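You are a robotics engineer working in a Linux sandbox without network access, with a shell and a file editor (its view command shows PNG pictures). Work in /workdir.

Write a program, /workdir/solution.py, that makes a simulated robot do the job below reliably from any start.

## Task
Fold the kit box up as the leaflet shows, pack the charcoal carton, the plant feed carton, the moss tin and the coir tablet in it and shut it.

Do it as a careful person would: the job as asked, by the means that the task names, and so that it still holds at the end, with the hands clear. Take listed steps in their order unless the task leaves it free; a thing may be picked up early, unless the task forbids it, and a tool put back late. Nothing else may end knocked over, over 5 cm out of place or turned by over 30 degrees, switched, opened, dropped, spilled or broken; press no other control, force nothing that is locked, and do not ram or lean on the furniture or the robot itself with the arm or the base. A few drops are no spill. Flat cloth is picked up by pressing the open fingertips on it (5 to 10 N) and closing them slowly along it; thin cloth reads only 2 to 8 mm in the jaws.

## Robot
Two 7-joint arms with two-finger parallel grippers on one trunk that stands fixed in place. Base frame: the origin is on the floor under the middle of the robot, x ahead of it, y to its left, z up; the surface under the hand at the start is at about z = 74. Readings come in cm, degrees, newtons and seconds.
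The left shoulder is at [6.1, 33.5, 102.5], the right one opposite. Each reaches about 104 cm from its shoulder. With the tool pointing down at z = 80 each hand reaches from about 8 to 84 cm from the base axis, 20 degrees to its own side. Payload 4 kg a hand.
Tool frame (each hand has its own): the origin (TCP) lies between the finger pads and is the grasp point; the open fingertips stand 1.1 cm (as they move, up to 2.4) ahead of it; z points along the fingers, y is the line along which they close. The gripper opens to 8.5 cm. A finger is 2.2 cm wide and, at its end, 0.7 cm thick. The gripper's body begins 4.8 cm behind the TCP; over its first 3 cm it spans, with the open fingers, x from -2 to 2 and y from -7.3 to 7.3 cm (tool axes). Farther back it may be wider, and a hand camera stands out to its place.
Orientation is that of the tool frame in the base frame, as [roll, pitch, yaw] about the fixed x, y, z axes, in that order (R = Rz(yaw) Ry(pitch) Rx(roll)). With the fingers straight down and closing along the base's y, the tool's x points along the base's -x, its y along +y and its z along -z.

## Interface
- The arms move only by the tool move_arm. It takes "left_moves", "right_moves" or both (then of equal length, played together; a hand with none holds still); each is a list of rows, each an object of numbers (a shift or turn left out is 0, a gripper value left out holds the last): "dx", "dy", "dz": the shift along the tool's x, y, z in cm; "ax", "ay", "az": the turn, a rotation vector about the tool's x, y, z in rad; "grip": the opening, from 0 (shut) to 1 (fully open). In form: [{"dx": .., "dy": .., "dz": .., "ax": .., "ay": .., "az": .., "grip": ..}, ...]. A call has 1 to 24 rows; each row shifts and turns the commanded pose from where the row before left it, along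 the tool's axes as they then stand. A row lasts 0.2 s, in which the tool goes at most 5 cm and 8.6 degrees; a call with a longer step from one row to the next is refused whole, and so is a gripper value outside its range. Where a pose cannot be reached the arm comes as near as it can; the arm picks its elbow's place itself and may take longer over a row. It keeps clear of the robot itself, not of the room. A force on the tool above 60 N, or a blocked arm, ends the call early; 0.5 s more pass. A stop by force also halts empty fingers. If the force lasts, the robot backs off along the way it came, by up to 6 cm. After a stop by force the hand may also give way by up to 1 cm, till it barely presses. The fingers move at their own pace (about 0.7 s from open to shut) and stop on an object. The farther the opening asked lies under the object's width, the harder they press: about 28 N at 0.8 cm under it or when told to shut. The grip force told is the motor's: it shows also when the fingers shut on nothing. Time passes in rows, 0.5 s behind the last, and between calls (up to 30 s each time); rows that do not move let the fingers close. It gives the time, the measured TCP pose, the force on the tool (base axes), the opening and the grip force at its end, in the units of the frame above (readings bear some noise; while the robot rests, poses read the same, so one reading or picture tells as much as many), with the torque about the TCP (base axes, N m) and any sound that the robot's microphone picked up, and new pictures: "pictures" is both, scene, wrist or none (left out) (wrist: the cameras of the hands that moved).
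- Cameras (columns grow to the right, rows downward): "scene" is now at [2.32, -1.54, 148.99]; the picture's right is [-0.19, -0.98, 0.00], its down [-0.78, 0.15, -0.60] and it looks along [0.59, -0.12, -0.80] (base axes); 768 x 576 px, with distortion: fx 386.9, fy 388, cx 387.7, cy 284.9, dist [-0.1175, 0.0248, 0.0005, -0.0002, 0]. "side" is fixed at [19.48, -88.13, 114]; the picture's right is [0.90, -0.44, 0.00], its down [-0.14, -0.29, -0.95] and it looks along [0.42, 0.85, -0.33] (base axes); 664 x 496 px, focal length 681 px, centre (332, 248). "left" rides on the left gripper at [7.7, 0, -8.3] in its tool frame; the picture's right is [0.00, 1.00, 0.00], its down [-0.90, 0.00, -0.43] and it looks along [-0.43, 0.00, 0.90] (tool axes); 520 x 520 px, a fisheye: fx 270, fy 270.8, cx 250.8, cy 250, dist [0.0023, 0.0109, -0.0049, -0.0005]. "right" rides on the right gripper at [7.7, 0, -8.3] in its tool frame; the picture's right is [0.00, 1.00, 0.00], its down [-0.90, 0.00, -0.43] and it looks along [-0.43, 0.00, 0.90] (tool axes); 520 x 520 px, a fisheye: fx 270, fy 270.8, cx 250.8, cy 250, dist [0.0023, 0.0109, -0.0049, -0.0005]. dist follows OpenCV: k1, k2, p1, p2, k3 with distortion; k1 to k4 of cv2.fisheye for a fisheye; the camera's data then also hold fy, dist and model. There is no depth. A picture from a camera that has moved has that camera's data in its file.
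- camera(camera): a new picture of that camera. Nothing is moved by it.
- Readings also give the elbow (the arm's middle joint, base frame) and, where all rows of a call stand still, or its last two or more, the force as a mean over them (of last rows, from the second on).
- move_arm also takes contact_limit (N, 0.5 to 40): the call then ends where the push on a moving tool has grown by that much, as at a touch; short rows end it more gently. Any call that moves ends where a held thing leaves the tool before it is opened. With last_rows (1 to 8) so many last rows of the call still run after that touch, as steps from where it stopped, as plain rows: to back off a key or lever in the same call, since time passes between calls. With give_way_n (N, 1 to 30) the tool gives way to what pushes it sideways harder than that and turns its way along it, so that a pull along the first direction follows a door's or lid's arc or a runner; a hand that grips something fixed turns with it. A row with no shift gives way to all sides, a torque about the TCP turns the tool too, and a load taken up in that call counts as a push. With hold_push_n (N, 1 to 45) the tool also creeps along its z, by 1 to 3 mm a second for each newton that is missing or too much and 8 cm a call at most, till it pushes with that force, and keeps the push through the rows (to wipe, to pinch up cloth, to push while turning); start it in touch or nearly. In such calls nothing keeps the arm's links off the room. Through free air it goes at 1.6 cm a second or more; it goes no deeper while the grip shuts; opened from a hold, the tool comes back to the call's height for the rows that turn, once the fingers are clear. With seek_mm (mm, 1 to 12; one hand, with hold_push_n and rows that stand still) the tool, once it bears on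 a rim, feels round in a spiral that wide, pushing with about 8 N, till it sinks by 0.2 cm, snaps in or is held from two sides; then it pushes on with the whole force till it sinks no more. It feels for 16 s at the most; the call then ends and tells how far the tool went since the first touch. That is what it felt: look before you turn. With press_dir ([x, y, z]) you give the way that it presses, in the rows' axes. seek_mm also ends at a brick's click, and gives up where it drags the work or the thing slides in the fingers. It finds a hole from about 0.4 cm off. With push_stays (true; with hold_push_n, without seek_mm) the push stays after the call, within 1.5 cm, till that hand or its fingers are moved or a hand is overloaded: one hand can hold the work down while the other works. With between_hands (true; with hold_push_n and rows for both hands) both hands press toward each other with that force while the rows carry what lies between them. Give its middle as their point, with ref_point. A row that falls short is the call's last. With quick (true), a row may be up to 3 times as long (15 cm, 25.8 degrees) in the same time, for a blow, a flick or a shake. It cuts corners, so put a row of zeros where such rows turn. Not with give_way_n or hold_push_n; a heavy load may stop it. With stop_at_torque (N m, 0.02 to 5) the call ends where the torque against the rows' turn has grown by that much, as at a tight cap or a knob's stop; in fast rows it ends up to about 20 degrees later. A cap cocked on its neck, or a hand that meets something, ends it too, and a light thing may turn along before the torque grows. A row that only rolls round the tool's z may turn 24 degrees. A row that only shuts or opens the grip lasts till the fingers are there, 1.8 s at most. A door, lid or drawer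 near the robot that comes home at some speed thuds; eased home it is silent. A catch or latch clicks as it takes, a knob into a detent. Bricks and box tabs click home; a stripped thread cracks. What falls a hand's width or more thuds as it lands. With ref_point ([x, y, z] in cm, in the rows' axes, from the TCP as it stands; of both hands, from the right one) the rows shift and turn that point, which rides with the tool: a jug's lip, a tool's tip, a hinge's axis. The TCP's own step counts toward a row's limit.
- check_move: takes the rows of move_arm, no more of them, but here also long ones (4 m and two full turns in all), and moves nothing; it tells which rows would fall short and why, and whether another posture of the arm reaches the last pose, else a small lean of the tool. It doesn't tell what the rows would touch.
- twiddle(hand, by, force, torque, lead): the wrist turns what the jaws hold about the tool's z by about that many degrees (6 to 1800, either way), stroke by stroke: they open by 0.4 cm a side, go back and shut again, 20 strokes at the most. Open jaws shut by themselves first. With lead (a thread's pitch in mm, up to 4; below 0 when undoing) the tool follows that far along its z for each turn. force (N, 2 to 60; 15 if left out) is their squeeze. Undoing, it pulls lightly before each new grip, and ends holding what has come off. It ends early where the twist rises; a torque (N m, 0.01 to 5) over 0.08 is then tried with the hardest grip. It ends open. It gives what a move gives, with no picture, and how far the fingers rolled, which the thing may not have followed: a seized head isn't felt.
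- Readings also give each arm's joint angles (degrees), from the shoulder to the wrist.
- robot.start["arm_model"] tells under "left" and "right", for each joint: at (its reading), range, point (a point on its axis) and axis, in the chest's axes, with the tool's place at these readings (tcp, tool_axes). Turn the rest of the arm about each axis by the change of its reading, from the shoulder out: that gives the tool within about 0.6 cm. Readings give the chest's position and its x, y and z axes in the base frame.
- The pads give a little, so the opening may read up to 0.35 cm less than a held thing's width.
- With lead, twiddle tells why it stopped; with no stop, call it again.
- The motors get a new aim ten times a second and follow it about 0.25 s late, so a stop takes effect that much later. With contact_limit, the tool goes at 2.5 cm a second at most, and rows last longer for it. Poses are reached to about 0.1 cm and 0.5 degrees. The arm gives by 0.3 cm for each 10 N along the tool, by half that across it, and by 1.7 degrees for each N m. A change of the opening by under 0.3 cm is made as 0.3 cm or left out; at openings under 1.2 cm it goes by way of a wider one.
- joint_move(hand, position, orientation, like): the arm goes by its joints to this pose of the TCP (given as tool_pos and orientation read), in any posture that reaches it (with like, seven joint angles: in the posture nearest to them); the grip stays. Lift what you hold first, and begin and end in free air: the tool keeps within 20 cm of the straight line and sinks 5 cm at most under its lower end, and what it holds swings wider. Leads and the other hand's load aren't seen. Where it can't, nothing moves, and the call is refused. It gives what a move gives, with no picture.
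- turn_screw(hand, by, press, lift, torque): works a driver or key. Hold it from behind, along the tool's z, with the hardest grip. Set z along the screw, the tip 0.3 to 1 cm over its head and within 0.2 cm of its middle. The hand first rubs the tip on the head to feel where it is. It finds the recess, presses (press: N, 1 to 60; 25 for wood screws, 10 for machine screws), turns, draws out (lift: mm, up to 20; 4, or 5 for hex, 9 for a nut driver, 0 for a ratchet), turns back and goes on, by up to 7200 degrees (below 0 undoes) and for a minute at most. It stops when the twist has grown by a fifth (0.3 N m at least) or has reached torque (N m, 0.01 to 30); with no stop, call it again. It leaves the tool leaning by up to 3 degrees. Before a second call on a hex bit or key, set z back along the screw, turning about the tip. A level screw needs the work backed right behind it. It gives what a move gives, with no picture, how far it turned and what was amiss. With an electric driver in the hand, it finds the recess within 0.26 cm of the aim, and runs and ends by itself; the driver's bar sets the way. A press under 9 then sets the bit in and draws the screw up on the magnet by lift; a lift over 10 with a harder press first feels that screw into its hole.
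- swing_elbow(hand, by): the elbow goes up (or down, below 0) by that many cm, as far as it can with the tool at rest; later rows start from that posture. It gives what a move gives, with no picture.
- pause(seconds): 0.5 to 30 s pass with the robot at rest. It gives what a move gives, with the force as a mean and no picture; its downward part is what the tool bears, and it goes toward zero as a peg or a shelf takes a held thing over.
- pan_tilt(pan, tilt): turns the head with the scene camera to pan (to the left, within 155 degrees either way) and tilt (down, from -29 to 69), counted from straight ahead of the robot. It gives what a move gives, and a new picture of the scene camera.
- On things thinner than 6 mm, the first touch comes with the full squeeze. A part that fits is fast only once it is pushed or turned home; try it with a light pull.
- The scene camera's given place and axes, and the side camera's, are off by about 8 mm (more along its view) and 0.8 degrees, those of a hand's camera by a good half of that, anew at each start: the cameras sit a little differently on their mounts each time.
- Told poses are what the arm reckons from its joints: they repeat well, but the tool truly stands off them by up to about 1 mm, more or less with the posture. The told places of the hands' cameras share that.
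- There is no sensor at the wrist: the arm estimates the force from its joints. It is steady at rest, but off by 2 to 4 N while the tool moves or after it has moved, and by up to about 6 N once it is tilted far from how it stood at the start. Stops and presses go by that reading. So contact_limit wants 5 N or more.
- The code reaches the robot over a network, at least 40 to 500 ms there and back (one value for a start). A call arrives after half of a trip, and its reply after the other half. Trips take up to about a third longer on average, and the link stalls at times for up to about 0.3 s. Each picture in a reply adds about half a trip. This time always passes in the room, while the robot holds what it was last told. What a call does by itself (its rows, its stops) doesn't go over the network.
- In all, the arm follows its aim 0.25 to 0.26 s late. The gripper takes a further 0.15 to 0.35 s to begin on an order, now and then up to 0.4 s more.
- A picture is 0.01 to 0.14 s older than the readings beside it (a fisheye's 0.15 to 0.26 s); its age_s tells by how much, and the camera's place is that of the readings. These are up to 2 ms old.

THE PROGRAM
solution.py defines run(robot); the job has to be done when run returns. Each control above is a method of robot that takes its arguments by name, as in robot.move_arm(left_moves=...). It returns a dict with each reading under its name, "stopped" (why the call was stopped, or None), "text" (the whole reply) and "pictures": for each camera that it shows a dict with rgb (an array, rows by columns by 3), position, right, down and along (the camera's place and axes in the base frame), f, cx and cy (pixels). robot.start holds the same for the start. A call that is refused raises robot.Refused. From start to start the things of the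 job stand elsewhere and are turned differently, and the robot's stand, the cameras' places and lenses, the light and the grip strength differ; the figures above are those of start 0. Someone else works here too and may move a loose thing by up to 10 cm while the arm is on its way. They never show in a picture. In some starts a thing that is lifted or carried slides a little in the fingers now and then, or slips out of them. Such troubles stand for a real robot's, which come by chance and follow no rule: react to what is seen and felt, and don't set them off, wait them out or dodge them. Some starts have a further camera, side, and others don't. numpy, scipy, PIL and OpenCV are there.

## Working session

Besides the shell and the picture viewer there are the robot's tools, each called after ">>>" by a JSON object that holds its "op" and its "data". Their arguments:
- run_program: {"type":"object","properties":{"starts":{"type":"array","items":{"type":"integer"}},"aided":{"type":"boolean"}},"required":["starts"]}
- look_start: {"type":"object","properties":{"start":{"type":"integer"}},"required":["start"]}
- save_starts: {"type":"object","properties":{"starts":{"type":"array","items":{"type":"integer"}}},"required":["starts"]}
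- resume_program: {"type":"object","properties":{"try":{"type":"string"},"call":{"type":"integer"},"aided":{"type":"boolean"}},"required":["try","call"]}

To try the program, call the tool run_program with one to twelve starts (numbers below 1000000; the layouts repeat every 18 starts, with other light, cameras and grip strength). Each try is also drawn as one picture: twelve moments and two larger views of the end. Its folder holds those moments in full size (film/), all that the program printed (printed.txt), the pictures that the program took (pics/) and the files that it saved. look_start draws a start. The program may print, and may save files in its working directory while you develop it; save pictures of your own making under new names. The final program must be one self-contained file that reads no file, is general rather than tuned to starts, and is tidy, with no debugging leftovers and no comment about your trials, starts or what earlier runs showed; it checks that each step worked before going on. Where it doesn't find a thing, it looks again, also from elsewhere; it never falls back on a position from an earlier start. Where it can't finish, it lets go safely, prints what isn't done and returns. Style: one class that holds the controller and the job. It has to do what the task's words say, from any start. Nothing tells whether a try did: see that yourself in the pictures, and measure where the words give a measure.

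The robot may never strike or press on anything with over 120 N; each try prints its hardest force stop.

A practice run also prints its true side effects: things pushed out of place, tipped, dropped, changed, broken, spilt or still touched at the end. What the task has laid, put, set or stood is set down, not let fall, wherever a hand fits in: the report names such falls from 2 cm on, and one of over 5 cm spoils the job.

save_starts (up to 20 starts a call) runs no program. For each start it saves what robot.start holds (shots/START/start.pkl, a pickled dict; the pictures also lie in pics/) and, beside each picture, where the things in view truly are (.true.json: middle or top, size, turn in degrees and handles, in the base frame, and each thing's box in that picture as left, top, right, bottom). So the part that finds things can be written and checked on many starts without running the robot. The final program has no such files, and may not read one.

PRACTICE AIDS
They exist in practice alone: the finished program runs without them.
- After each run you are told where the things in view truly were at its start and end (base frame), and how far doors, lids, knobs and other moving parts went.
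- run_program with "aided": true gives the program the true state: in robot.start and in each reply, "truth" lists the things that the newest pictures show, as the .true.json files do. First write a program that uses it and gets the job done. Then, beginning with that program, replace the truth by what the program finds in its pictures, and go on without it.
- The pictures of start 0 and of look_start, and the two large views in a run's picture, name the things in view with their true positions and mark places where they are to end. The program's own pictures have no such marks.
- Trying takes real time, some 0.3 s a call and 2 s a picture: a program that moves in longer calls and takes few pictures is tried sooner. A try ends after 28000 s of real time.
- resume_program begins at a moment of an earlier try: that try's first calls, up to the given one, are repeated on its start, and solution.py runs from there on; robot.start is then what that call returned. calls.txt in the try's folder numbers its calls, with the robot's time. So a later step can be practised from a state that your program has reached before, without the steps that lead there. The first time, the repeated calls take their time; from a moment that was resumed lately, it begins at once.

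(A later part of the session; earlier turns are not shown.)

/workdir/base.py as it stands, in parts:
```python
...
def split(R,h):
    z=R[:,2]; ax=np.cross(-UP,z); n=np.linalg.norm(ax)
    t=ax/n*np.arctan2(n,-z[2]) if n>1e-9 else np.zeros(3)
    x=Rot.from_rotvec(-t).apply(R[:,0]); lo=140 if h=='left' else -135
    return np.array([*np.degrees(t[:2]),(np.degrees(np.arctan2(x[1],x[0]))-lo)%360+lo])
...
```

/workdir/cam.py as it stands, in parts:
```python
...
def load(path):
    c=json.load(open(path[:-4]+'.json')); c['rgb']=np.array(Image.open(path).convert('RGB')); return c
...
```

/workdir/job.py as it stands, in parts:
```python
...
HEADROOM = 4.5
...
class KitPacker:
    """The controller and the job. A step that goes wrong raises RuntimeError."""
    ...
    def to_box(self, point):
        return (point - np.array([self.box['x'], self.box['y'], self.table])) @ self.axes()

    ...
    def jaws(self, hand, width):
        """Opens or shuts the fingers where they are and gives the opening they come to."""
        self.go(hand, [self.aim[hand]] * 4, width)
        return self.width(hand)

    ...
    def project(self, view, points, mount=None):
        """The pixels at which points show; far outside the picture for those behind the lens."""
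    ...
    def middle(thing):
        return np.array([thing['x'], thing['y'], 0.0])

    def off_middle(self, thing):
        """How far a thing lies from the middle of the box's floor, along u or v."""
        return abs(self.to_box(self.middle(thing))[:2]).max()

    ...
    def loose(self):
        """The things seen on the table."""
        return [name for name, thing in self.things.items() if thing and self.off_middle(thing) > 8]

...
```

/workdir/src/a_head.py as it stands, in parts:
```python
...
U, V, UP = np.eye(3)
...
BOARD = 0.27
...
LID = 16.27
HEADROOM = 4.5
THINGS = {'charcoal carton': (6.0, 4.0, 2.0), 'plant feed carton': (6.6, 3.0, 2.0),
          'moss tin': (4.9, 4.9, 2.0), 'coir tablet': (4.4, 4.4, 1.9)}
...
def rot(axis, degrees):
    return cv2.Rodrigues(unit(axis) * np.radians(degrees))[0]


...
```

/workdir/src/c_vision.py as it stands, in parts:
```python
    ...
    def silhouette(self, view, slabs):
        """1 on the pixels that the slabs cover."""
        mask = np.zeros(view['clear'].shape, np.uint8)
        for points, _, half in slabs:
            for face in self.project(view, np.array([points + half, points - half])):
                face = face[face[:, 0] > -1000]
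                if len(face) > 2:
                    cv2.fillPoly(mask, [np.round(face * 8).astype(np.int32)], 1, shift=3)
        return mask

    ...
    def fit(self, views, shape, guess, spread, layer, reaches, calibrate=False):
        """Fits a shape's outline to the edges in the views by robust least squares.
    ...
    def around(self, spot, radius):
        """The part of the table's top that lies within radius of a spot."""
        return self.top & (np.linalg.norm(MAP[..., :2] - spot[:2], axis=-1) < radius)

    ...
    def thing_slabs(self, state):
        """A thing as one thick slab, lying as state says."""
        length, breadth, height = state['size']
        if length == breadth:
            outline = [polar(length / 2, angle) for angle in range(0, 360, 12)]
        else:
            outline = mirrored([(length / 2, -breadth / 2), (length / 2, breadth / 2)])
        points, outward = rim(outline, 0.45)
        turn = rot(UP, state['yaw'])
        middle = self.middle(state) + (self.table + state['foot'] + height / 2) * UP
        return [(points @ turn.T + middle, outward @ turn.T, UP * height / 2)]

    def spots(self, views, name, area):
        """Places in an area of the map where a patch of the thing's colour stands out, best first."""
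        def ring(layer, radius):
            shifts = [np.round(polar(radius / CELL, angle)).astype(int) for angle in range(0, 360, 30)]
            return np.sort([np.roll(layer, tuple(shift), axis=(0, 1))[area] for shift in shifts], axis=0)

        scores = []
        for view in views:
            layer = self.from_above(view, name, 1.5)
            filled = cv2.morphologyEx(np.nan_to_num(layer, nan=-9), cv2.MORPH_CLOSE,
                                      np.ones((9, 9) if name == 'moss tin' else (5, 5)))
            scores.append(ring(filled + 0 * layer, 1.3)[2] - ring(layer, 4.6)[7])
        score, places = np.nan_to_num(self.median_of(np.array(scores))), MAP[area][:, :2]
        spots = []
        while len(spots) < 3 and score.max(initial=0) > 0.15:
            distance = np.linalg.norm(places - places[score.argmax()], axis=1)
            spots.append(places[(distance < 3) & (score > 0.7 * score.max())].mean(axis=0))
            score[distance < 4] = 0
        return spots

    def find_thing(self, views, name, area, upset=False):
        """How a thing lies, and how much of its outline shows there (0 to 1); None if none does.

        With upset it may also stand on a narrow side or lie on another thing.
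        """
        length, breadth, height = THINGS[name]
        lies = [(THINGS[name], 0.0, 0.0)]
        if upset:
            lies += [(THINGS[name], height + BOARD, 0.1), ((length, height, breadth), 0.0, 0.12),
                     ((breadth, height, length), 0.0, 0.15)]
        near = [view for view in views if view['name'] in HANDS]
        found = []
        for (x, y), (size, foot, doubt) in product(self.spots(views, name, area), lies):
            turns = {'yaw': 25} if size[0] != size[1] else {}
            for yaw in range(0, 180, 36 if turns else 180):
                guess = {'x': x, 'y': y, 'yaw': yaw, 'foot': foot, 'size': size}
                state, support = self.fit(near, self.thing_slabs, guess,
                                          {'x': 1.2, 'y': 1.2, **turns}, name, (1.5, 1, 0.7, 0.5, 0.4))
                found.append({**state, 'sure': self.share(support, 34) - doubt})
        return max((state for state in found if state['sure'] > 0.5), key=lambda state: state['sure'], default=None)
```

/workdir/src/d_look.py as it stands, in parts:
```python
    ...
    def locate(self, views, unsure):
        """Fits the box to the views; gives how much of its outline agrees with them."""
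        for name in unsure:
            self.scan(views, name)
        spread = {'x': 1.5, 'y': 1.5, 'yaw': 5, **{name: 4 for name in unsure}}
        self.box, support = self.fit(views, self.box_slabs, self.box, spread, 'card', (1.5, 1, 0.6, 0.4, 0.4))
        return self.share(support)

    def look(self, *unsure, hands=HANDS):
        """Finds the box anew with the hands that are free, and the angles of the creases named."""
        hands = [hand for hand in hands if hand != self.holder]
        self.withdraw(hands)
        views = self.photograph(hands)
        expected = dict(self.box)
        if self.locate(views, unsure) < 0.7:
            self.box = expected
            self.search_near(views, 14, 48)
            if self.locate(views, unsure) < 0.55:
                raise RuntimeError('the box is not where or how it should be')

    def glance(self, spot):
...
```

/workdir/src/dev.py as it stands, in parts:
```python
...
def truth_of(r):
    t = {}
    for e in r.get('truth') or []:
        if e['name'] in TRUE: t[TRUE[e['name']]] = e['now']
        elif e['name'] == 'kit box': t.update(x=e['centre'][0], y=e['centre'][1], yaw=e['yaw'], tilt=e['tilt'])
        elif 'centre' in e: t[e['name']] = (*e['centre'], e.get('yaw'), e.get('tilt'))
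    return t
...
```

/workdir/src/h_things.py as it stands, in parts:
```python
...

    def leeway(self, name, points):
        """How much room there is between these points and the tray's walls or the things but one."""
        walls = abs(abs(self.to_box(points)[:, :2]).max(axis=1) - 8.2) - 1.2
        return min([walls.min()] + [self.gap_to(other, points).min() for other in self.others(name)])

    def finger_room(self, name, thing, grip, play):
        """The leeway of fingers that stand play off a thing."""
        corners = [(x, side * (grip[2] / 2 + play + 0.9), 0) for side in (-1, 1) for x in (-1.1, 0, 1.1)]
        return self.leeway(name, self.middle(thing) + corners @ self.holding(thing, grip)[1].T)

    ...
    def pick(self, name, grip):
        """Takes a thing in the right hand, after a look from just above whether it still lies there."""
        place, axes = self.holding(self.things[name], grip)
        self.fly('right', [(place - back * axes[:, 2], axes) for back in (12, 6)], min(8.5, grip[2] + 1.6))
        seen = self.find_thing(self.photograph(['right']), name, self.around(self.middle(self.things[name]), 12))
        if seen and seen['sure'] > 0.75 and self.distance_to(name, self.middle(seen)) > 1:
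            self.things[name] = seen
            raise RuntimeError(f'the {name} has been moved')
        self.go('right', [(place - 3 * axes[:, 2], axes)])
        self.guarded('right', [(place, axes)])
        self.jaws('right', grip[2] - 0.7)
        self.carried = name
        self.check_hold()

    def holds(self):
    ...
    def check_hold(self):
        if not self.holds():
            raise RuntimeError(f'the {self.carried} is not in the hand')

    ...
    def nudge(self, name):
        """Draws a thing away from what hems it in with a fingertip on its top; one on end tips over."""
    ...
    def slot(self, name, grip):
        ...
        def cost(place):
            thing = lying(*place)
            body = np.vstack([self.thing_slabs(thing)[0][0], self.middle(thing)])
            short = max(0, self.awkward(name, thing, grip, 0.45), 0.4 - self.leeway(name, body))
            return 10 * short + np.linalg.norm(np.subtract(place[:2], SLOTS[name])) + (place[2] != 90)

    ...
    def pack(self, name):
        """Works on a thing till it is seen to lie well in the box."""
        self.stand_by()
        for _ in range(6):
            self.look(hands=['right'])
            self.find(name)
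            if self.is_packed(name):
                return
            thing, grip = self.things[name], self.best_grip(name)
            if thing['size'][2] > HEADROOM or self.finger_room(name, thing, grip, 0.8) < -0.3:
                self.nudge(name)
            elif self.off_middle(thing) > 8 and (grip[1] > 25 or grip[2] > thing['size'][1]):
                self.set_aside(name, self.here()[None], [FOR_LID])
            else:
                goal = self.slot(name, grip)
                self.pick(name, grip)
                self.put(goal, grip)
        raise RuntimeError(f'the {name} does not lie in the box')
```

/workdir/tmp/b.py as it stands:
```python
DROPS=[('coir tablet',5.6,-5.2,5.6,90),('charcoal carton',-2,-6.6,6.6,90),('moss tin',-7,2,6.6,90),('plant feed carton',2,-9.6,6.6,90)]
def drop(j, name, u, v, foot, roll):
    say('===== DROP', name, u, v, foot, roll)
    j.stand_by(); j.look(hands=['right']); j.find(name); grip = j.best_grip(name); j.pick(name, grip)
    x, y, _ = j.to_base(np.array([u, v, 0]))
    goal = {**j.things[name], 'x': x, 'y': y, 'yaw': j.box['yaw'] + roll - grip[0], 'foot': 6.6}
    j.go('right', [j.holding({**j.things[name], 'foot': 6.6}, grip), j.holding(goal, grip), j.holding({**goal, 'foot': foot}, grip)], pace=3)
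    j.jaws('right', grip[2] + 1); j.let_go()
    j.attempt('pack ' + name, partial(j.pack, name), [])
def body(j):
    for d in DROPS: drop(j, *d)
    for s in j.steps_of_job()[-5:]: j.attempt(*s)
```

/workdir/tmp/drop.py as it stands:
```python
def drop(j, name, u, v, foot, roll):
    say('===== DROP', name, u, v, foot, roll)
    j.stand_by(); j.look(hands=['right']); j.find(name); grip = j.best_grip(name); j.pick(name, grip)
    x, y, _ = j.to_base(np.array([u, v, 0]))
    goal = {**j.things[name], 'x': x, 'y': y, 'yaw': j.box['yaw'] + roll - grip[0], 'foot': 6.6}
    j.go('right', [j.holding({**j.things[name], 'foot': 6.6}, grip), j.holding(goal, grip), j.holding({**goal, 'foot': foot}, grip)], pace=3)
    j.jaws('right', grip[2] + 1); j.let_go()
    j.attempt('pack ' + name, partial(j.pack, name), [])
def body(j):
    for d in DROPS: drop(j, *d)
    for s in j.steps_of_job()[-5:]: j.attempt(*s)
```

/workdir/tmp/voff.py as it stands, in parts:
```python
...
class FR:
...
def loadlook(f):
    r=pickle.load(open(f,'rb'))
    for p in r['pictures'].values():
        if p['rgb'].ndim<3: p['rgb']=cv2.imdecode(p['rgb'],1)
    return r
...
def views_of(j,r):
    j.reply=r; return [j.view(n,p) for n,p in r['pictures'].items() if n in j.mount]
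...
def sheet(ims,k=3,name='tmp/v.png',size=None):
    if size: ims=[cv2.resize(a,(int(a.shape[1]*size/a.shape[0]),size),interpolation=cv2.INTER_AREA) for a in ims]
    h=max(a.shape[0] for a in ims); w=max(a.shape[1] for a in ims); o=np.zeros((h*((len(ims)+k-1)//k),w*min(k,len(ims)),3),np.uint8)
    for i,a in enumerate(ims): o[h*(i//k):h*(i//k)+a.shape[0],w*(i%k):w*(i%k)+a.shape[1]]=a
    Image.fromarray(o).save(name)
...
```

View /workdir/runs/033_start44/film.png

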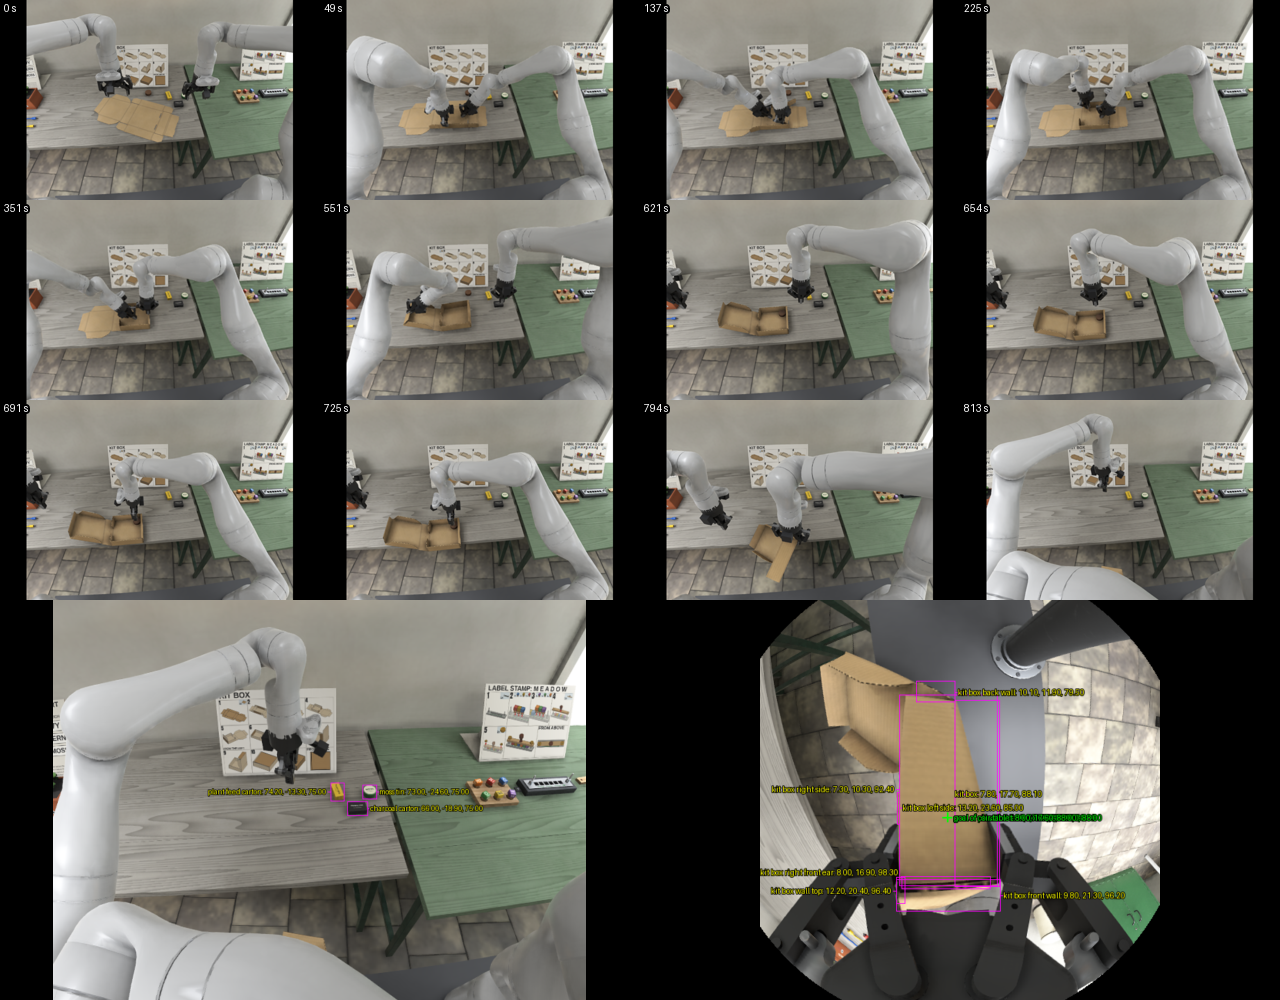

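```bash
cd /workdir && cat > tmp/ed.py <<'EOF'
def sub(f,a,b,n=1):
    f='/workdir/src/'+f
    s=open(f).read(); assert s.count(a)>=1,(f,a); open(f,'w').write(s.replace(a,b) if n==0 else s.replace(a,b,n))
EOF
python3 - <<'EOF'
exec(open('tmp/ed.py').read())
sub('h_things.py','''    def leeway(self, name, points):
        """How much room there is between these points and the tray's walls or the things but one."""
        walls = abs(abs(self.to_box(points)[:, :2]).max(axis=1) - 8.2) - 1.2
''','''    def leeway(self, name, thing, points):
        """How far points keep from the other things and, on a thing's side of them, from the tray's walls."""
        walls = np.sign(self.off_middle(thing) - 8.2) * (abs(self.to_box(points)[:, :2]).max(axis=1) - 8.2) - 1.2
''')
sub('h_things.py',"self.leeway(name, self.middle(thing) +","self.leeway(name, thing, self.middle(thing) +")
sub('h_things.py',"self.leeway(name, body)","self.leeway(name, thing, body)")
sub('h_things.py','''        self.jaws('right', grip[2] - 0.7)
        self.carried = name
        self.check_hold()
''','''        if not -0.45 < self.jaws('right', grip[2] - 0.7) - grip[2] < 0.15:
            raise RuntimeError(f'the fingers did not close on the {name} alone')
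        self.carried = name
''')
sub('d_look.py','''            if self.locate(views, unsure) < 0.55:
''','''            if self.locate(views, unsure) < 0.55:
                self.box = expected
''')
sub('d_look.py','''            self.box = expected
            self.search_near''','''            self.box = dict(expected)
            self.search_near''')
EOF
./mkres 032_start44 254 tmp/b.py; grep -h 'pick' runs/032_*/log.txt | grep -oE ' w[0-9.]+' | sort | uniq -c | tr '\n' ' '
```

```text
      6  w3.0       2  w3.9       3  w4.0       7  w4.3      16  w4.6       8  w4.7       2  w4.8       5  w4.9      16  w5.6       4  w5.7      20  w6.0       8  w6.1      28  w6.5 
```

>>> {"op": "resume_program", "data": {"try": "032_start44", "call": 254, "aided": true}}

```text
start 44: the program ran to its end; ended at 1685 s after 742 calls; force stops 1, the hardest at 60 N; side effects: kit box roll is still touched; kit coir was dropped, not set down; charcoal carton was let fall 4 cm into its place; coir tablet was let fall 5 cm into its place; picture: runs/034_start44/film.png
truly, at the start (base frame, cm): kit box middle [57.3, 3.0, 74.1], turned -24.0 degrees; charcoal carton middle [66.0, -18.9, 75.0], turned -90.0 degrees; kit box inside top [57.4, 3.2, 74.3], turned -24.0 degrees; plant feed carton middle [74.2, -13.3, 75.0], turned -171.0 degrees; moss tin middle [73.0, -24.6, 75.0], turned -87.0 degrees; coir tablet middle [78.1, 0.6, 74.9], turned 73.0 degrees; kit box inner wall middle [50.4, -12.5, 74.1], turned to -0.0 degrees (shut 90.0, open 0.0); kit box left back ear middle [52.1, 17.6, 74.1], turned to 0.0 degrees (shut 90.0, open 0.0); kit box wall top middle [51.5, -9.9, 74.1], turned to -0.0 degrees (shut 90.0, open 0.0); kit box left side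 middle [47.5, 7.4, 74.1], turned to -0.0 degrees (shut 90.0, open 0.0); kit box back wall middle [61.9, 13.3, 74.1], turned to -0.0 degrees (shut 90.0, open 0.0); kit box front wall middle [52.7, -7.2, 74.1], turned to -0.0 degrees (shut 90.0, open 0.0); kit box right front ear middle [62.5, -11.6, 74.1], turned to -0.0 degrees (shut 90.0, open 0.0); kit box left lid wing middle [57.5, 27.3, 74.1], turned to 0.0 degrees (shut 90.0, open 0.0); kit box lid middle [66.3, 23.0, 74.1], turned to 0.0 degrees (shut 90.0, open 0.0); kit box left front ear middle [42.9, -2.9, 74.1], turned to -0.0 degrees (shut 90.0, open 0.0)
truly, at the end (base frame, cm): kit box middle [56.9, 5.9, 74.1], turned -2.0 degrees; charcoal carton middle [55.4, 5.2, 75.3], turned 87.0 degrees; kit box inside top [56.9, 6.1, 74.3], turned -2.0 degrees; plant feed carton middle [60.1, 8.8, 75.3], turned 89.0 degrees; moss tin middle [50.2, 1.1, 76.8], turned 84.0 degrees; coir tablet middle [60.6, 1.1, 75.2], turned 95.0 degrees; kit box wall top middle [56.6, -2.4, 79.3], turned to 89.3 degrees (shut 90.0, open 0.0); kit box front wall middle [56.6, -2.7, 76.7], turned to 89.5 degrees (shut 90.0, open 0.0); kit box inner wall middle [56.6, -2.0, 76.7], turned to 89.9 degrees (shut 90.0, open 0.0); kit box right front ear middle [61.8, -2.6, 76.7], turned to 89.6 degrees (shut 90.0, open 0.0); kit box left side middle [48.7, 6.2, 76.7], turned to 89.2 degrees (shut 90.0, open 0.0); kit box right side middle [65.1, 5.6, 76.7], turned to 89.5 degrees (shut 90.0, open 0.0); kit box left back ear middle [51.9, 14.6, 76.7], turned to 86.4 degrees (shut 90.0, open 0.0); kit box right back ear middle [62.5, 14.2, 76.7], turned to 86.7 degrees (shut 90.0, open 0.0); kit box lid flap middle [57.1, 11.9, 92.8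], turned to 104.1 degrees (shut 90.0, open 0.0); kit box right lid wing middle [64.8, 13.5, 85.8], turned to 93.4 degrees (shut 90.0, open 0.0)
truly, parts that move: kit box inner wall turns from 90 (shut) to 0 (open) degrees: -0 at the start, -0 to 90.4 on the way, 89.9 at the end; kit box left back ear turns from 90 (shut) to 0 (open) degrees: 0 at the start, 0 to 90.1 on the way, 86.4 at the end; kit box wall top turns from 90 (shut) to 0 (open) degrees: -0 at the start, -0 to 89.3 on the way, 89.3 at the end; kit box left side turns from 90 (shut) to 0 (open) degrees: -0 at the start, -0 to 89.4 on the way, 89.2 at the end; kit box back wall turns from 90 (shut) to 0 (open) degrees: -0 at the start, -0 to 90.6 on the way, 50.1 at the end; kit box front wall turns from 90 (shut) to 0 (open) degrees: -0 at the start, -0 to 90.5 on the way, 89.5 at the end; kit box right front ear turns from 90 (shut) to 0 (open) degrees: -0 at the start, -0 to 90 on the way, 89.6 at the end; kit box left lid wing turns from 90 (shut) to 0 (open) degrees: 0 at the start, 0 to 90.6 on the way, 87.8 at the end
pack moss tin: the moss tin is not in sight
pack moss tin: the moss tin is not in sight
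pack moss tin: the moss tin is not in sight
pack moss tin: the moss tin is not in sight
pack moss tin: the moss tin is not in sight
pack moss tin: the moss tin is not in sight
check the moss tin: the moss tin is not in sight
check the moss tin: the moss tin is not in sight
check the moss tin: the moss tin is not in sight
check the moss tin: the moss tin is not in sight
check the moss tin: the moss tin is not in sight
check the moss tin: the moss tin is not in sight
shut the box: the box is not where or how it should be
shut the box: the box is not where or how it should be
shut the box: the box is not where or how it should be
shut the box: the box is not where or how it should be
shut the box: the box is not where or how it should be
shut the box: stopped in row 5 (left hand): the force on the tool passed its limit at 60 N (the readings are from after the stop); the commanded pose is now the measured one
```

```bash
cd /workdir && sed -E 's/Fl\[[^]]*\] //; s/ j6=[0-9]+//; s/<[a-z_:0-9<]+//; s/ e[0-9.]+//' runs/034_start44/log.txt | grep -E 'nudge|THING.*find$|!!!!|=====' | grep -v 'moss tin None' | sed -E 's/ +THING//; s/ find$//' | uniq | cut -c1-120 | sed '/===== check the moss/,$d' | head -48; cat > tmp/t10.py <<'EOF'
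exec(open('tmp/voff.py').read())
d='runs/034_start44'; L=open(d+'/log.txt').read().split('\n'); ns=[]
for l in L:
    if l.startswith('#'): n=int(re.match(r'#(\d+)',l).group(1))
    if 'THING moss tin None' in l: ns.append(n)
ims=[]; r0=loadlook(d+'/look_0000.pkl')
for n in ns[:2]:
    r=loadlook(f'{d}/look_{n:04d}.pkl'); t=truth_of(r).get('moss tin'); print(n,t)
    j=KitPacker(FR(r0)); vars(j).update(r['job']); vs=views_of(j,r)
    for v in vs:
        if v['name']=='scene' and n!=ns[0]: continue
        k=3 if v['name']=='scene' else 1.5
        im=cv2.resize(np.clip(v['colour'],0,255).astype(np.uint8),None,fx=k,fy=k); p=np.clip((j.project(v,np.array([50.2,4,76]))*k).astype(int),150,9000)
        ims.append(im[p[1]-150:p[1]+150,p[0]-150:p[0]+150])
sheet(ims,4)
EOF
python3 tmp/t10.py
```

```text
===== DROP coir tablet 5.6 -5.2 5.6 90
 coir tablet (78.2,0.6,0) sure 0.88 true (78.1, 0.6, 74.9, 73.0, 0)
===== pack coir tablet call 17 t=587
 coir tablet (62.6,3.2,0) sure 0.76 true (62.5, 3.3, 75.2, 98.0, 0)
#23 595s nudge:1420 R[5.78,-5.19,7.03] w0.0 Fr[0,-1,3]
#24 598s nudge:1421 R[5.65,-5.32,2.17] w0.0 Fr[-1,-1,2] STOP stopped in row 12 (right hand): the force on the tool chang
#25 601s nudge:1422 R[3.53,-4.41,2.16] w0.0 Fr[2,-1,6]
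#26 602s nudge:1424 R[3.3,-4.33,10.75] w0.0 Fr[-1,-1,1]
 coir tablet (60.7,4.0,0) sure 0.76 true (60.7, 4.1, 75.2, 97.0, 0)
===== DROP charcoal carton -2 -6.6 6.6 90
 charcoal carton (66.1,-18.9,89) sure 0.92 true (66.0, -18.9, 75.0, -90.0, 0)
===== pack charcoal carton call 48 t=638
 charcoal carton (55.0,8.0,90) sure 0.92 true (54.9, 7.9, 75.3, 90.0, 180)
===== DROP moss tin -7 2 6.6 90
 moss tin (73.0,-24.6,0) sure 0.88 true (73.0, -24.6, 75.0, -87.0, 0)
===== pack moss tin call 70 t=672
!!!!! pack moss tin RuntimeError('the moss tin is not in sight') 
===== DROP plant feed carton 2 -9.6 6.6 90
 plant feed carton (74.2,-13.3,9) sure 0.92 true (74.2, -13.3, 75.0, -171.0, 0)
===== pack plant feed carton call 298 t=989
 plant feed carton (56.7,-7.2,72) sure 0.92 true (56.7, -7.1, 75.0, 72.0, 180)
 plant feed carton (59.9,11.4,93) sure 0.83 true (59.8, 11.6, 75.3, 91.0, 180)
===== check the charcoal carton call 318 t=1024
 charcoal carton (54.7,7.8,93) sure 0.85 true (54.6, 7.9, 75.3, 93.0, 180)
===== check the plant feed carton call 323 t=1032
 plant feed carton (60.0,11.5,93) sure 0.77 true (59.8, 11.6, 75.3, 91.0, 180)
75 (51.7, 10.5, 76.8, -91.0, 94)
77 (51.7, 10.5, 76.8, -91.0, 94)
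```

View /workdir/tmp/v.png

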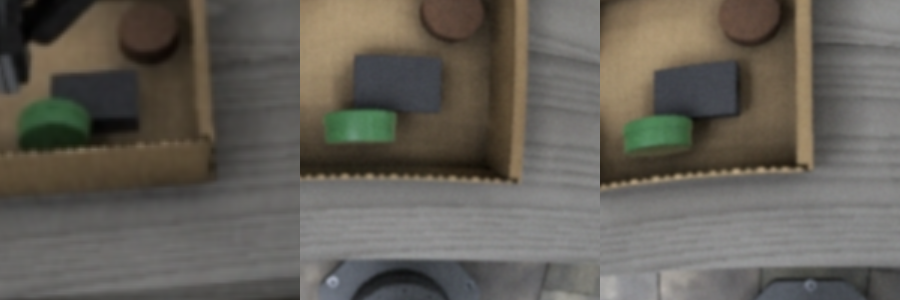

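```bash
cd /workdir && python3 - <<'EOF'
exec(open('tmp/ed.py').read())
sub('a_head.py','HEADROOM = 4.5','HEADROOM = 4.3')
sub('c_vision.py','''        length, breadth, height = state['size']
        if length == breadth:
''','''        length, breadth, height = state['size']
        middle = self.middle(state) + (self.table + state['foot'] + height / 2) * UP
        turn = rot(UP, state['yaw'])
        if length == height:
            turn, breadth, height = turn @ rot(U, 90), height, breadth
        if length == breadth:
''')
sub('c_vision.py','''        turn = rot(UP, state['yaw'])
        middle = self.middle(state) + (self.table + state['foot'] + height / 2) * UP
        return [(points @ turn.T + middle, outward @ turn.T, UP * height / 2)]''','''        return [(points @ turn.T + middle, outward @ turn.T, turn[:, 2] * height / 2)]''')
sub('c_vision.py','''            for face in self.project(view, np.array([points + half, points - half])):
                face = face[face[:, 0] > -1000]
                if len(face) > 2:
                    cv2.fillPoly(mask, [np.round(face * 8).astype(np.int32)], 1, shift=3)
''','''            faces = np.round(8 * self.project(view, np.array([points + half, points - half]))).astype(np.int32)
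            if np.linalg.norm(half) > BOARD:
                faces = [cv2.convexHull(np.vstack(faces))[:, 0]]
            for face in faces:
                face = face[face[:, 0] > -8000]
                if len(face) > 2:
                    cv2.fillPoly(mask, [face], 1, shift=3)
''')
sub('c_vision.py','''    def spots(self, views, name, area):
        """Places in an area of the map where a patch of the thing's colour stands out, best first."""''','''    def spots(self, views, name, area, core):
        """Places in an area of the map where the thing's colour stands out over a core's radius, best first."""''')
sub('c_vision.py','ring(filled + 0 * layer, 1.3)','ring(filled + 0 * layer, core)')
sub('c_vision.py','self.spots(views, name, area), lies','self.spots(views, name, area, 0.6 if upset else 1.3), lies')
EOF
cat > tmp/t10.py <<'EOF'
exec(open('tmp/voff.py').read())
d='runs/034_start44'; L=open(d+'/log.txt').read().split('\n'); ns=[]; st=pickle.load(open(sorted(glob.glob(d+'/state_*'))[0],'rb'))
for l in L:
    if l.startswith('#'): n=int(re.match(r'#(\d+)',l).group(1))
    if 'THING moss tin None' in l: ns.append(n)
r0=loadlook(d+'/look_0000.pkl'); name='moss tin'; ims=[]
for pair in [ns[0:2],ns[2:4],ns[6:8],ns[84:86]]:
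    vs=[]
    for n in pair:
        r=loadlook(f'{d}/look_{n:04d}.pkl'); t=truth_of(r).get(name)
        j=KitPacker(FR(r0)); vars(j).update(r['job']); j.top=st['top']; vs+=views_of(j,r)
    A=j.around(np.array(t[:2]),18); f=j.find_thing(vs,name,A,True)
    print(pair,t,np.round(j.spots(vs,name,A,.6),1).tolist(),f and {k:np.round(v,2).tolist() for k,v in f.items()})
    for size in (THINGS[name],(4.9,2,4.9)):
        s,sup=j.fit([v for v in vs if v['name']=='right'],j.thing_slabs,{'x':t[0],'y':t[1],'yaw':90,'foot':0,'size':size},{'x':1.2,'y':1.2,'yaw':25},name,(1.5,1,.7,.5,.4)); print('   ',size,np.round([s['x'],s['y'],s['yaw']],1),sup.tolist())
EOF
python3 tmp/t10.py
```

```text
[75, 77] (51.7, 10.5, 76.8, -91.0, 94) [[52.5, 10.7]] {'x': 51.89, 'y': 10.51, 'yaw': 93.62, 'foot': 0.0, 'size': [4.9, 2.0, 4.9], 'sure': 0.63}
    (4.9, 4.9, 2.0) [51.2 10.5 89.7] [[10, 30], [6, 30]]
    (4.9, 2, 4.9) [51.9 10.5 93.8] [[29, 30], [18, 30]]
[79, 81] (51.7, 10.5, 76.8, -91.0, 94) [[53.7, 11.5]] None
    (4.9, 4.9, 2.0) [51.9 12.5 90.4] [[16, 30], [3, 14]]
    (4.9, 2, 4.9) [51.6 10.7 95.5] [[19, 30], [9, 16]]
[87, 89] (51.7, 10.5, 76.8, -91.0, 94) [[52.9, 10.6]] {'x': 51.77, 'y': 10.55, 'yaw': 91.52, 'foot': 0.0, 'size': [4.9, 2.0, 4.9], 'sure': 0.58}
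    (4.9, 4.9, 2.0) [52.2 11.2 90. ] [[7, 30], [13, 30]]
    (4.9, 2, 4.9) [51.8 10.6 91.5] [[15, 30], [29, 30]]
[333, 335] (51.2, 10.4, 76.7, -83.0, 82) [[52.4, 10.8]] {'x': 51.06, 'y': 9.97, 'yaw': 94.02, 'foot': 0.0, 'size': [4.9, 2.0, 4.9], 'sure': 0.57}
    (4.9, 4.9, 2.0) [51.7 10.4 90. ] [[14, 30], [3, 30]]
    (4.9, 2, 4.9) [51.1  9.9 94.3] [[20, 30], [22, 30]]
```

```bash
cd /workdir && python3 - <<'EOF'
exec(open('tmp/ed.py').read())
sub('c_vision.py','''height + BOARD, 0.1), ((length, height, breadth), 0.0, 0.12),
                     ((breadth, height, length), 0.0, 0.15)]''','''height + BOARD, 0.08), ((length, height, breadth), 0.0, 0.06),
                     ((breadth, height, length), 0.0, 0.12)]''')
sub('h_things.py','''            if thing['size'][2] > HEADROOM or self.finger_room(name, thing, grip, 0.8) < -0.3:
                self.nudge(name)
            elif self.off_middle(thing) > 8 and (grip[1] > 25 or grip[2] > thing['size'][1]):
''','''            standing, outside = thing['size'][2] > HEADROOM, name in self.loose()
            if (standing and outside) or self.finger_room(name, thing, grip, 0.8) < -0.3:
                self.nudge(name)
            elif standing or (outside and (grip[1] > 25 or grip[2] > thing['size'][1])):
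''')
EOF
python3 tmp/t9.py upset 2>&1 | cut -c1-170 | grep -v FP | tail -16;  python3 tmp/t9.py upset 2>&1 | grep FP | sed -E 's/.*(start[0-9]+ [0-9]+ [a-z]+).*sure.: ([0-9.]+)./\1 \2/' | tr '\n' ';'; export DROP='FBE|FFE|NBE|NFE|FS|NS|WT|IW|FW'; ./lg3 034_start44 'shut the' 'shut|SEEN|!!!' 60 | sed -E 's/\([0-9.,-]+\)//; s/F[lr]\[[^]]*\] //; s/ w[0-9.]+ e/ e/' | cut -c1-140 | tail -12
```

```text
start52 356 charcoal carton close true (64.8, -8.3, 75.0, 76.0, 0) None
start81 316 plant feed carton find true (52.0, 20.5, 75.3, 91.0, 0) {'x': 51.97, 'y': 20.43, 'yaw': 90.89, 'foot': 2.27, 'size': [6.6, 3.0, 2.0], 'sure': 0.84}
start35 305 plant feed carton find true (54.8, 17.2, 75.3, 91.0, 0) {'x': 54.85, 'y': 17.21, 'yaw': 91.29, 'foot': 2.27, 'size': [6.6, 3.0, 2.0], 'sure': 0.84}
('charcoal carton', 'box') 10 sure [0.88 0.9  0.92 0.92] med 0.92 err [0.15 0.18 0.36]
('charcoal carton', 'close') 16 sure [0. 0. 0. 0.] med 0.79 err [9. 9. 9.]
('charcoal carton', 'find') 17 sure [0.52 0.81 0.9  0.9 ] med 0.92 err [0.13 0.15 1.03]
('coir tablet', 'box') 10 sure [0.74 0.85 0.85 0.85] med 0.85 err [0.13 0.13 0.13]
('coir tablet', 'close') 13 sure [0.85 0.85 0.85 0.88] med 0.88 err [0.15 0.15 0.26]
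('coir tablet', 'find') 13 sure [0.   0.88 0.88 0.88] med 0.88 err [0.16 0.19 9.  ]
('moss tin', 'box') 10 sure [0.88 0.88 0.88 0.88] med 0.88 err [0.11 0.12 0.18]
('moss tin', 'close') 13 sure [0.76 0.76 0.79 0.82] med 0.85 err [0.19 0.19 0.2 ]
('moss tin', 'find') 13 sure [0.88 0.88 0.88 0.88] med 0.88 err [0.15 0.15 0.19]
('plant feed carton', 'box') 10 sure [0.8  0.82 0.82 0.82] med 0.84 err [0.18 0.24 0.25]
('plant feed carton', 'close') 12 sure [0.55 0.57 0.91 0.91] med 0.91 err [0.18 0.24 0.49]
('plant feed carton', 'find') 12 sure [0.91 0.92 0.92 0.92] med 0.92 err [0.16 0.2  0.2 ]
0.5457045407903275
start40 306 charcoal 0.57;start52 352 charcoal 0.58;#591 shut R[0.12,-6.32,8.28] e0.14 Fr[-2,-5,0] |  BW=85 FLAP=132 LID=71
#592 shut L[-0.12,5.28,5.47] e0.22 R[0.04,-7.08,6.17] w0.0 e0.14 Fr[-1,-4,-1] |  BW=86 FLAP=127 LID=78
#593 shut L[-0.02,4.95,5.44] e0.50 R[0.03,-7.33,6.2] w0.0 e0.11 Fr[-1,-2,-3] |  BW=86 FLAP=126 LID=80
#594 shut R[0.02,-4.95,9.32] e0.06 Fr[-1,0,0] |  BW=86 FLAP=126 LID=80 NW=90
#595 shut R[0.07,-5.07,5.85] e0.27 Fr[-1,-2,5] |  BW=87 FLAP=172 LID=91
#596 shut Fr[-1,-2,5] |  BW=87 FLAP=172 LID=91
#597 shut L[-0.11,13.01,15.83] e0.13 Fr[-1,-2,4] |  FLAP=172 LID=91 NW=88
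#598 shut R[0.01,-5.01,7.36] e0.02 Fr[-3,0,1] |  FLAP=148 LID=85 NW=88
#599 shut Fr[-2,-1,0] |  FLAP=149 LID=85 NW=88
      SEEN 0.64  BW=89 FLAP=88 LID=15 NW=92 err [(0.0), (2.7), (-0.1)] {'LID': -40} 0.2s
      SEEN 0.52  BW=89 FLAP=88 NW=92 err [(0.1), (-0.2), (-0.2)] {'LID': -55} 0.2s
!!!!! shut the box RuntimeError('the box is not where or how it should be') 
```

```bash
cd /workdir && python3 - <<'EOF'
exec(open('tmp/ed.py').read())
sub('c_vision.py','''        found = []
        for (x, y), (size, foot, doubt) in product(self.spots(views, name, area, 0.6 if upset else 1.3), lies):''','''        found = []
        for (x, y), (size, foot, doubt) in product(spots, lies):''')
sub('c_vision.py','''        lies = [(THINGS[name], 0.0, 0.0)]
        if upset:
''','''        spots, lies = self.spots(views, name, area, 1.3), [(THINGS[name], 0.0, 0.0)]
        if upset:
            spots += self.spots(views, name, area, 0.6)
''')
EOF
(echo "DROPS=[('charcoal carton',-7.3,-2,6.6,90),('moss tin',-7,3,6.6,90),('coir tablet',3,-6.9,6.6,90),('plant feed carton',7.5,2,6.6,0)]"; cat tmp/drop.py) > tmp/b.py; ./mkres 032_start44 254 tmp/b.py
```

```text
(no output)
```

>>> {"op": "resume_program", "data": {"try": "032_start44", "call": 254, "aided": true}}

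```text
start 44: the program ran to its end; ended at 806 s after 152 calls; force stops 0; side effects: kit food was dropped, not set down; kit coir was dropped, not set down; charcoal carton was let fall 4 cm into its place; moss tin was let fall 4 cm into its place; coir tablet was let fall 6 cm into its place; picture: runs/035_start44/film.png
truly, at the start (base frame, cm): kit box middle [57.3, 3.0, 74.1], turned -24.0 degrees; charcoal carton middle [66.0, -18.9, 75.0], turned -90.0 degrees; kit box inside top [57.4, 3.2, 74.3], turned -24.0 degrees; plant feed carton middle [74.2, -13.3, 75.0], turned -171.0 degrees; moss tin middle [73.0, -24.6, 75.0], turned -87.0 degrees; coir tablet middle [78.1, 0.6, 74.9], turned 73.0 degrees; kit box inner wall middle [50.4, -12.5, 74.1], turned to -0.0 degrees (shut 90.0, open 0.0); kit box left back ear middle [52.1, 17.6, 74.1], turned to 0.0 degrees (shut 90.0, open 0.0); kit box wall top middle [51.5, -9.9, 74.1], turned to -0.0 degrees (shut 90.0, open 0.0); kit box left side middle [47.5, 7.4, 74.1], turned to -0.0 degrees (shut 90.0, open 0.0); kit box back wall middle [61.9, 13.3, 74.1], turned to -0.0 degrees (shut 90.0, open 0.0); kit box front wall middle [52.7, -7.2, 74.1], turned to -0.0 degrees (shut 90.0, open 0.0); kit box right front ear middle [62.5, -11.6, 74.1], turned to -0.0 degrees (shut 90.0, open 0.0); kit box left lid wing middle [57.5, 27.3, 74.1], turned to 0.0 degrees (shut 90.0, open 0.0); kit box lid middle [66.3, 23.0, 74.1], turned to 0.0 degrees (shut 90.0, open 0.0); kit box left front ear middle [42.9, -2.9, 74.1], turned to -0.0 degrees (shut 90.0, open 0.0)
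truly, at the end (base frame, cm): kit box middle [56.9, 8.2, 74.1], turned 0.0 degrees; charcoal carton middle [51.0, 6.3, 76.3], turned -84.0 degrees; kit box inside top [56.9, 8.3, 74.3], turned 0.0 degrees; plant feed carton middle [58.9, 7.6, 75.8], turned 1.0 degrees; moss tin middle [53.9, 12.3, 75.3], turned -56.0 degrees; coir tablet middle [59.8, 4.3, 75.2], turned -95.0 degrees; kit box wall top middle [56.9, -0.2, 79.3], turned to 89.2 degrees (shut 90.0, open 0.0); kit box lid flap middle [56.9, 0.7, 77.1], turned to 87.0 degrees (shut 90.0, open 0.0); kit box front wall middle [56.9, -0.5, 76.7], turned to 89.4 degrees (shut 90.0, open 0.0); kit box left back ear middle [51.5, 16.5, 76.7], turned to 89.4 degrees (shut 90.0, open 0.0); kit box inner wall middle [56.9, 0.2, 76.7], turned to 90.0 degrees (shut 90.0, open 0.0); kit box back wall middle [56.9, 16.9, 76.7], turned to 87.5 degrees (shut 90.0, open 0.0); kit box lid middle [56.9, 8.9, 79.2], turned to 92.7 degrees (shut 90.0, open 0.0); kit box left lid wing middle [49.2, 8.6, 77.2], turned to 90.4 degrees (shut 90.0, open 0.0); kit box right back ear middle [62.2, 16.5, 76.7], turned to 89.4 degrees (shut 90.0, open 0.0); kit box left side middle [48.7, 8.2, 76.7], turned to 89.3 degrees (shut 90.0, open 0.0)
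truly, parts that move: kit box inner wall turns from 90 (shut) to 0 (open) degrees: -0 at the start, -0 to 90.4 on the way, 90 at the end; kit box left back ear turns from 90 (shut) to 0 (open) degrees: 0 at the start, 0 to 90.1 on the way, 89.4 at the end; kit box wall top turns from 90 (shut) to 0 (open) degrees: -0 at the start, -0 to 89.2 on the way, 89.2 at the end; kit box left side turns from 90 (shut) to 0 (open) degrees: -0 at the start, -0 to 89.4 on the way, 89.3 at the end; kit box back wall turns from 90 (shut) to 0 (open) degrees: -0 at the start, -0 to 90.6 on the way, 87.5 at the end; kit box front wall turns from 90 (shut) to 0 (open) degrees: -0 at the start, -0 to 90.4 on the way, 89.4 at the end; kit box right front ear turns from 90 (shut) to 0 (open) degrees: -0 at the start, -0 to 90 on the way, 89.6 at the end; kit box left lid wing turns from 90 (shut) to 0 (open) degrees: 0 at the start, 0 to 90.6 on the way, 90.4 at the end
```

```bash
cd /workdir && sed -E 's/Fl\[[^]]*\] //; s/ j6=[0-9]+//; s/<[a-z_:0-9<]+//; s/ e[0-9.]+//' runs/035_start44/log.txt | grep -E 'nudge.*STOP|THING.*find$|!!!!|=====|put:' | sed -E 's/ +THING//; s/ find$//; s/STOP.*//; s/ (carton|tablet)//; s/, /,/g' | uniq | cut -c1-120 | sed '/===== check the/,$d' | head -40
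```

```text
===== DROP charcoal -7.3 -2 6.6 90
 charcoal (66.1,-18.9,89) sure 0.92 true (66.0,-18.9,75.0,-90.0,0)
===== pack charcoal call 17 t=588
 charcoal (50.1,6.4,97) sure 0.52 true (51.0,6.8,76.3,-84.0,90)
 charcoal (51.0,6.8,96) sure 0.69 LIE (6.0,2.0,4.0) 0.0 true (51.0,6.8,76.3,-84.0,90)
===== DROP moss tin -7 3 6.6 90
 moss tin (73.1,-24.7,0) sure 0.88 true (73.0,-24.6,75.0,-87.0,0)
===== pack moss tin call 41 t=628
 moss tin (53.6,14.8,0) sure 0.88 true (53.6,14.8,75.3,-56.0,180)
#48 642s nudge:1427 R[-3.4,6.4,2.26] w0.0 Fr[0,0,2] 
 moss tin (54.0,12.5,0) sure 0.88 true (54.0,12.5,75.3,-56.0,180)
===== DROP coir 3 -6.9 6.6 90
 coir (78.2,0.6,0) sure 0.88 true (78.1,0.6,74.9,73.0,0)
 moss tin (53.7,12.9,0) sure 0.82 true (54.0,12.5,75.3,-56.0,180)
===== pack coir call 72 t=680
 coir (59.8,4.9,0) sure 0.88 true (59.8,4.9,75.2,-94.0,180)
===== DROP plant feed 7.5 2 6.6 0
 plant feed (74.2,-13.3,9) sure 0.92 true (74.2,-13.3,75.0,-171.0,0)
 moss tin (53.6,13.1,0) sure 0.79 true (54.0,12.5,75.3,-56.0,180)
===== pack plant feed call 94 t=711
 plant feed (59.0,8.0,5) sure 0.54 true (58.9,8.0,75.8,1.0,90)
 plant feed (58.8,8.2,2) sure 0.70 LIE (6.6,2.0,3.0) 0.0 true (58.9,8.0,75.8,1.0,90)
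```

```bash
cd /workdir && ./build x0.py
```

```text
(no output)
```

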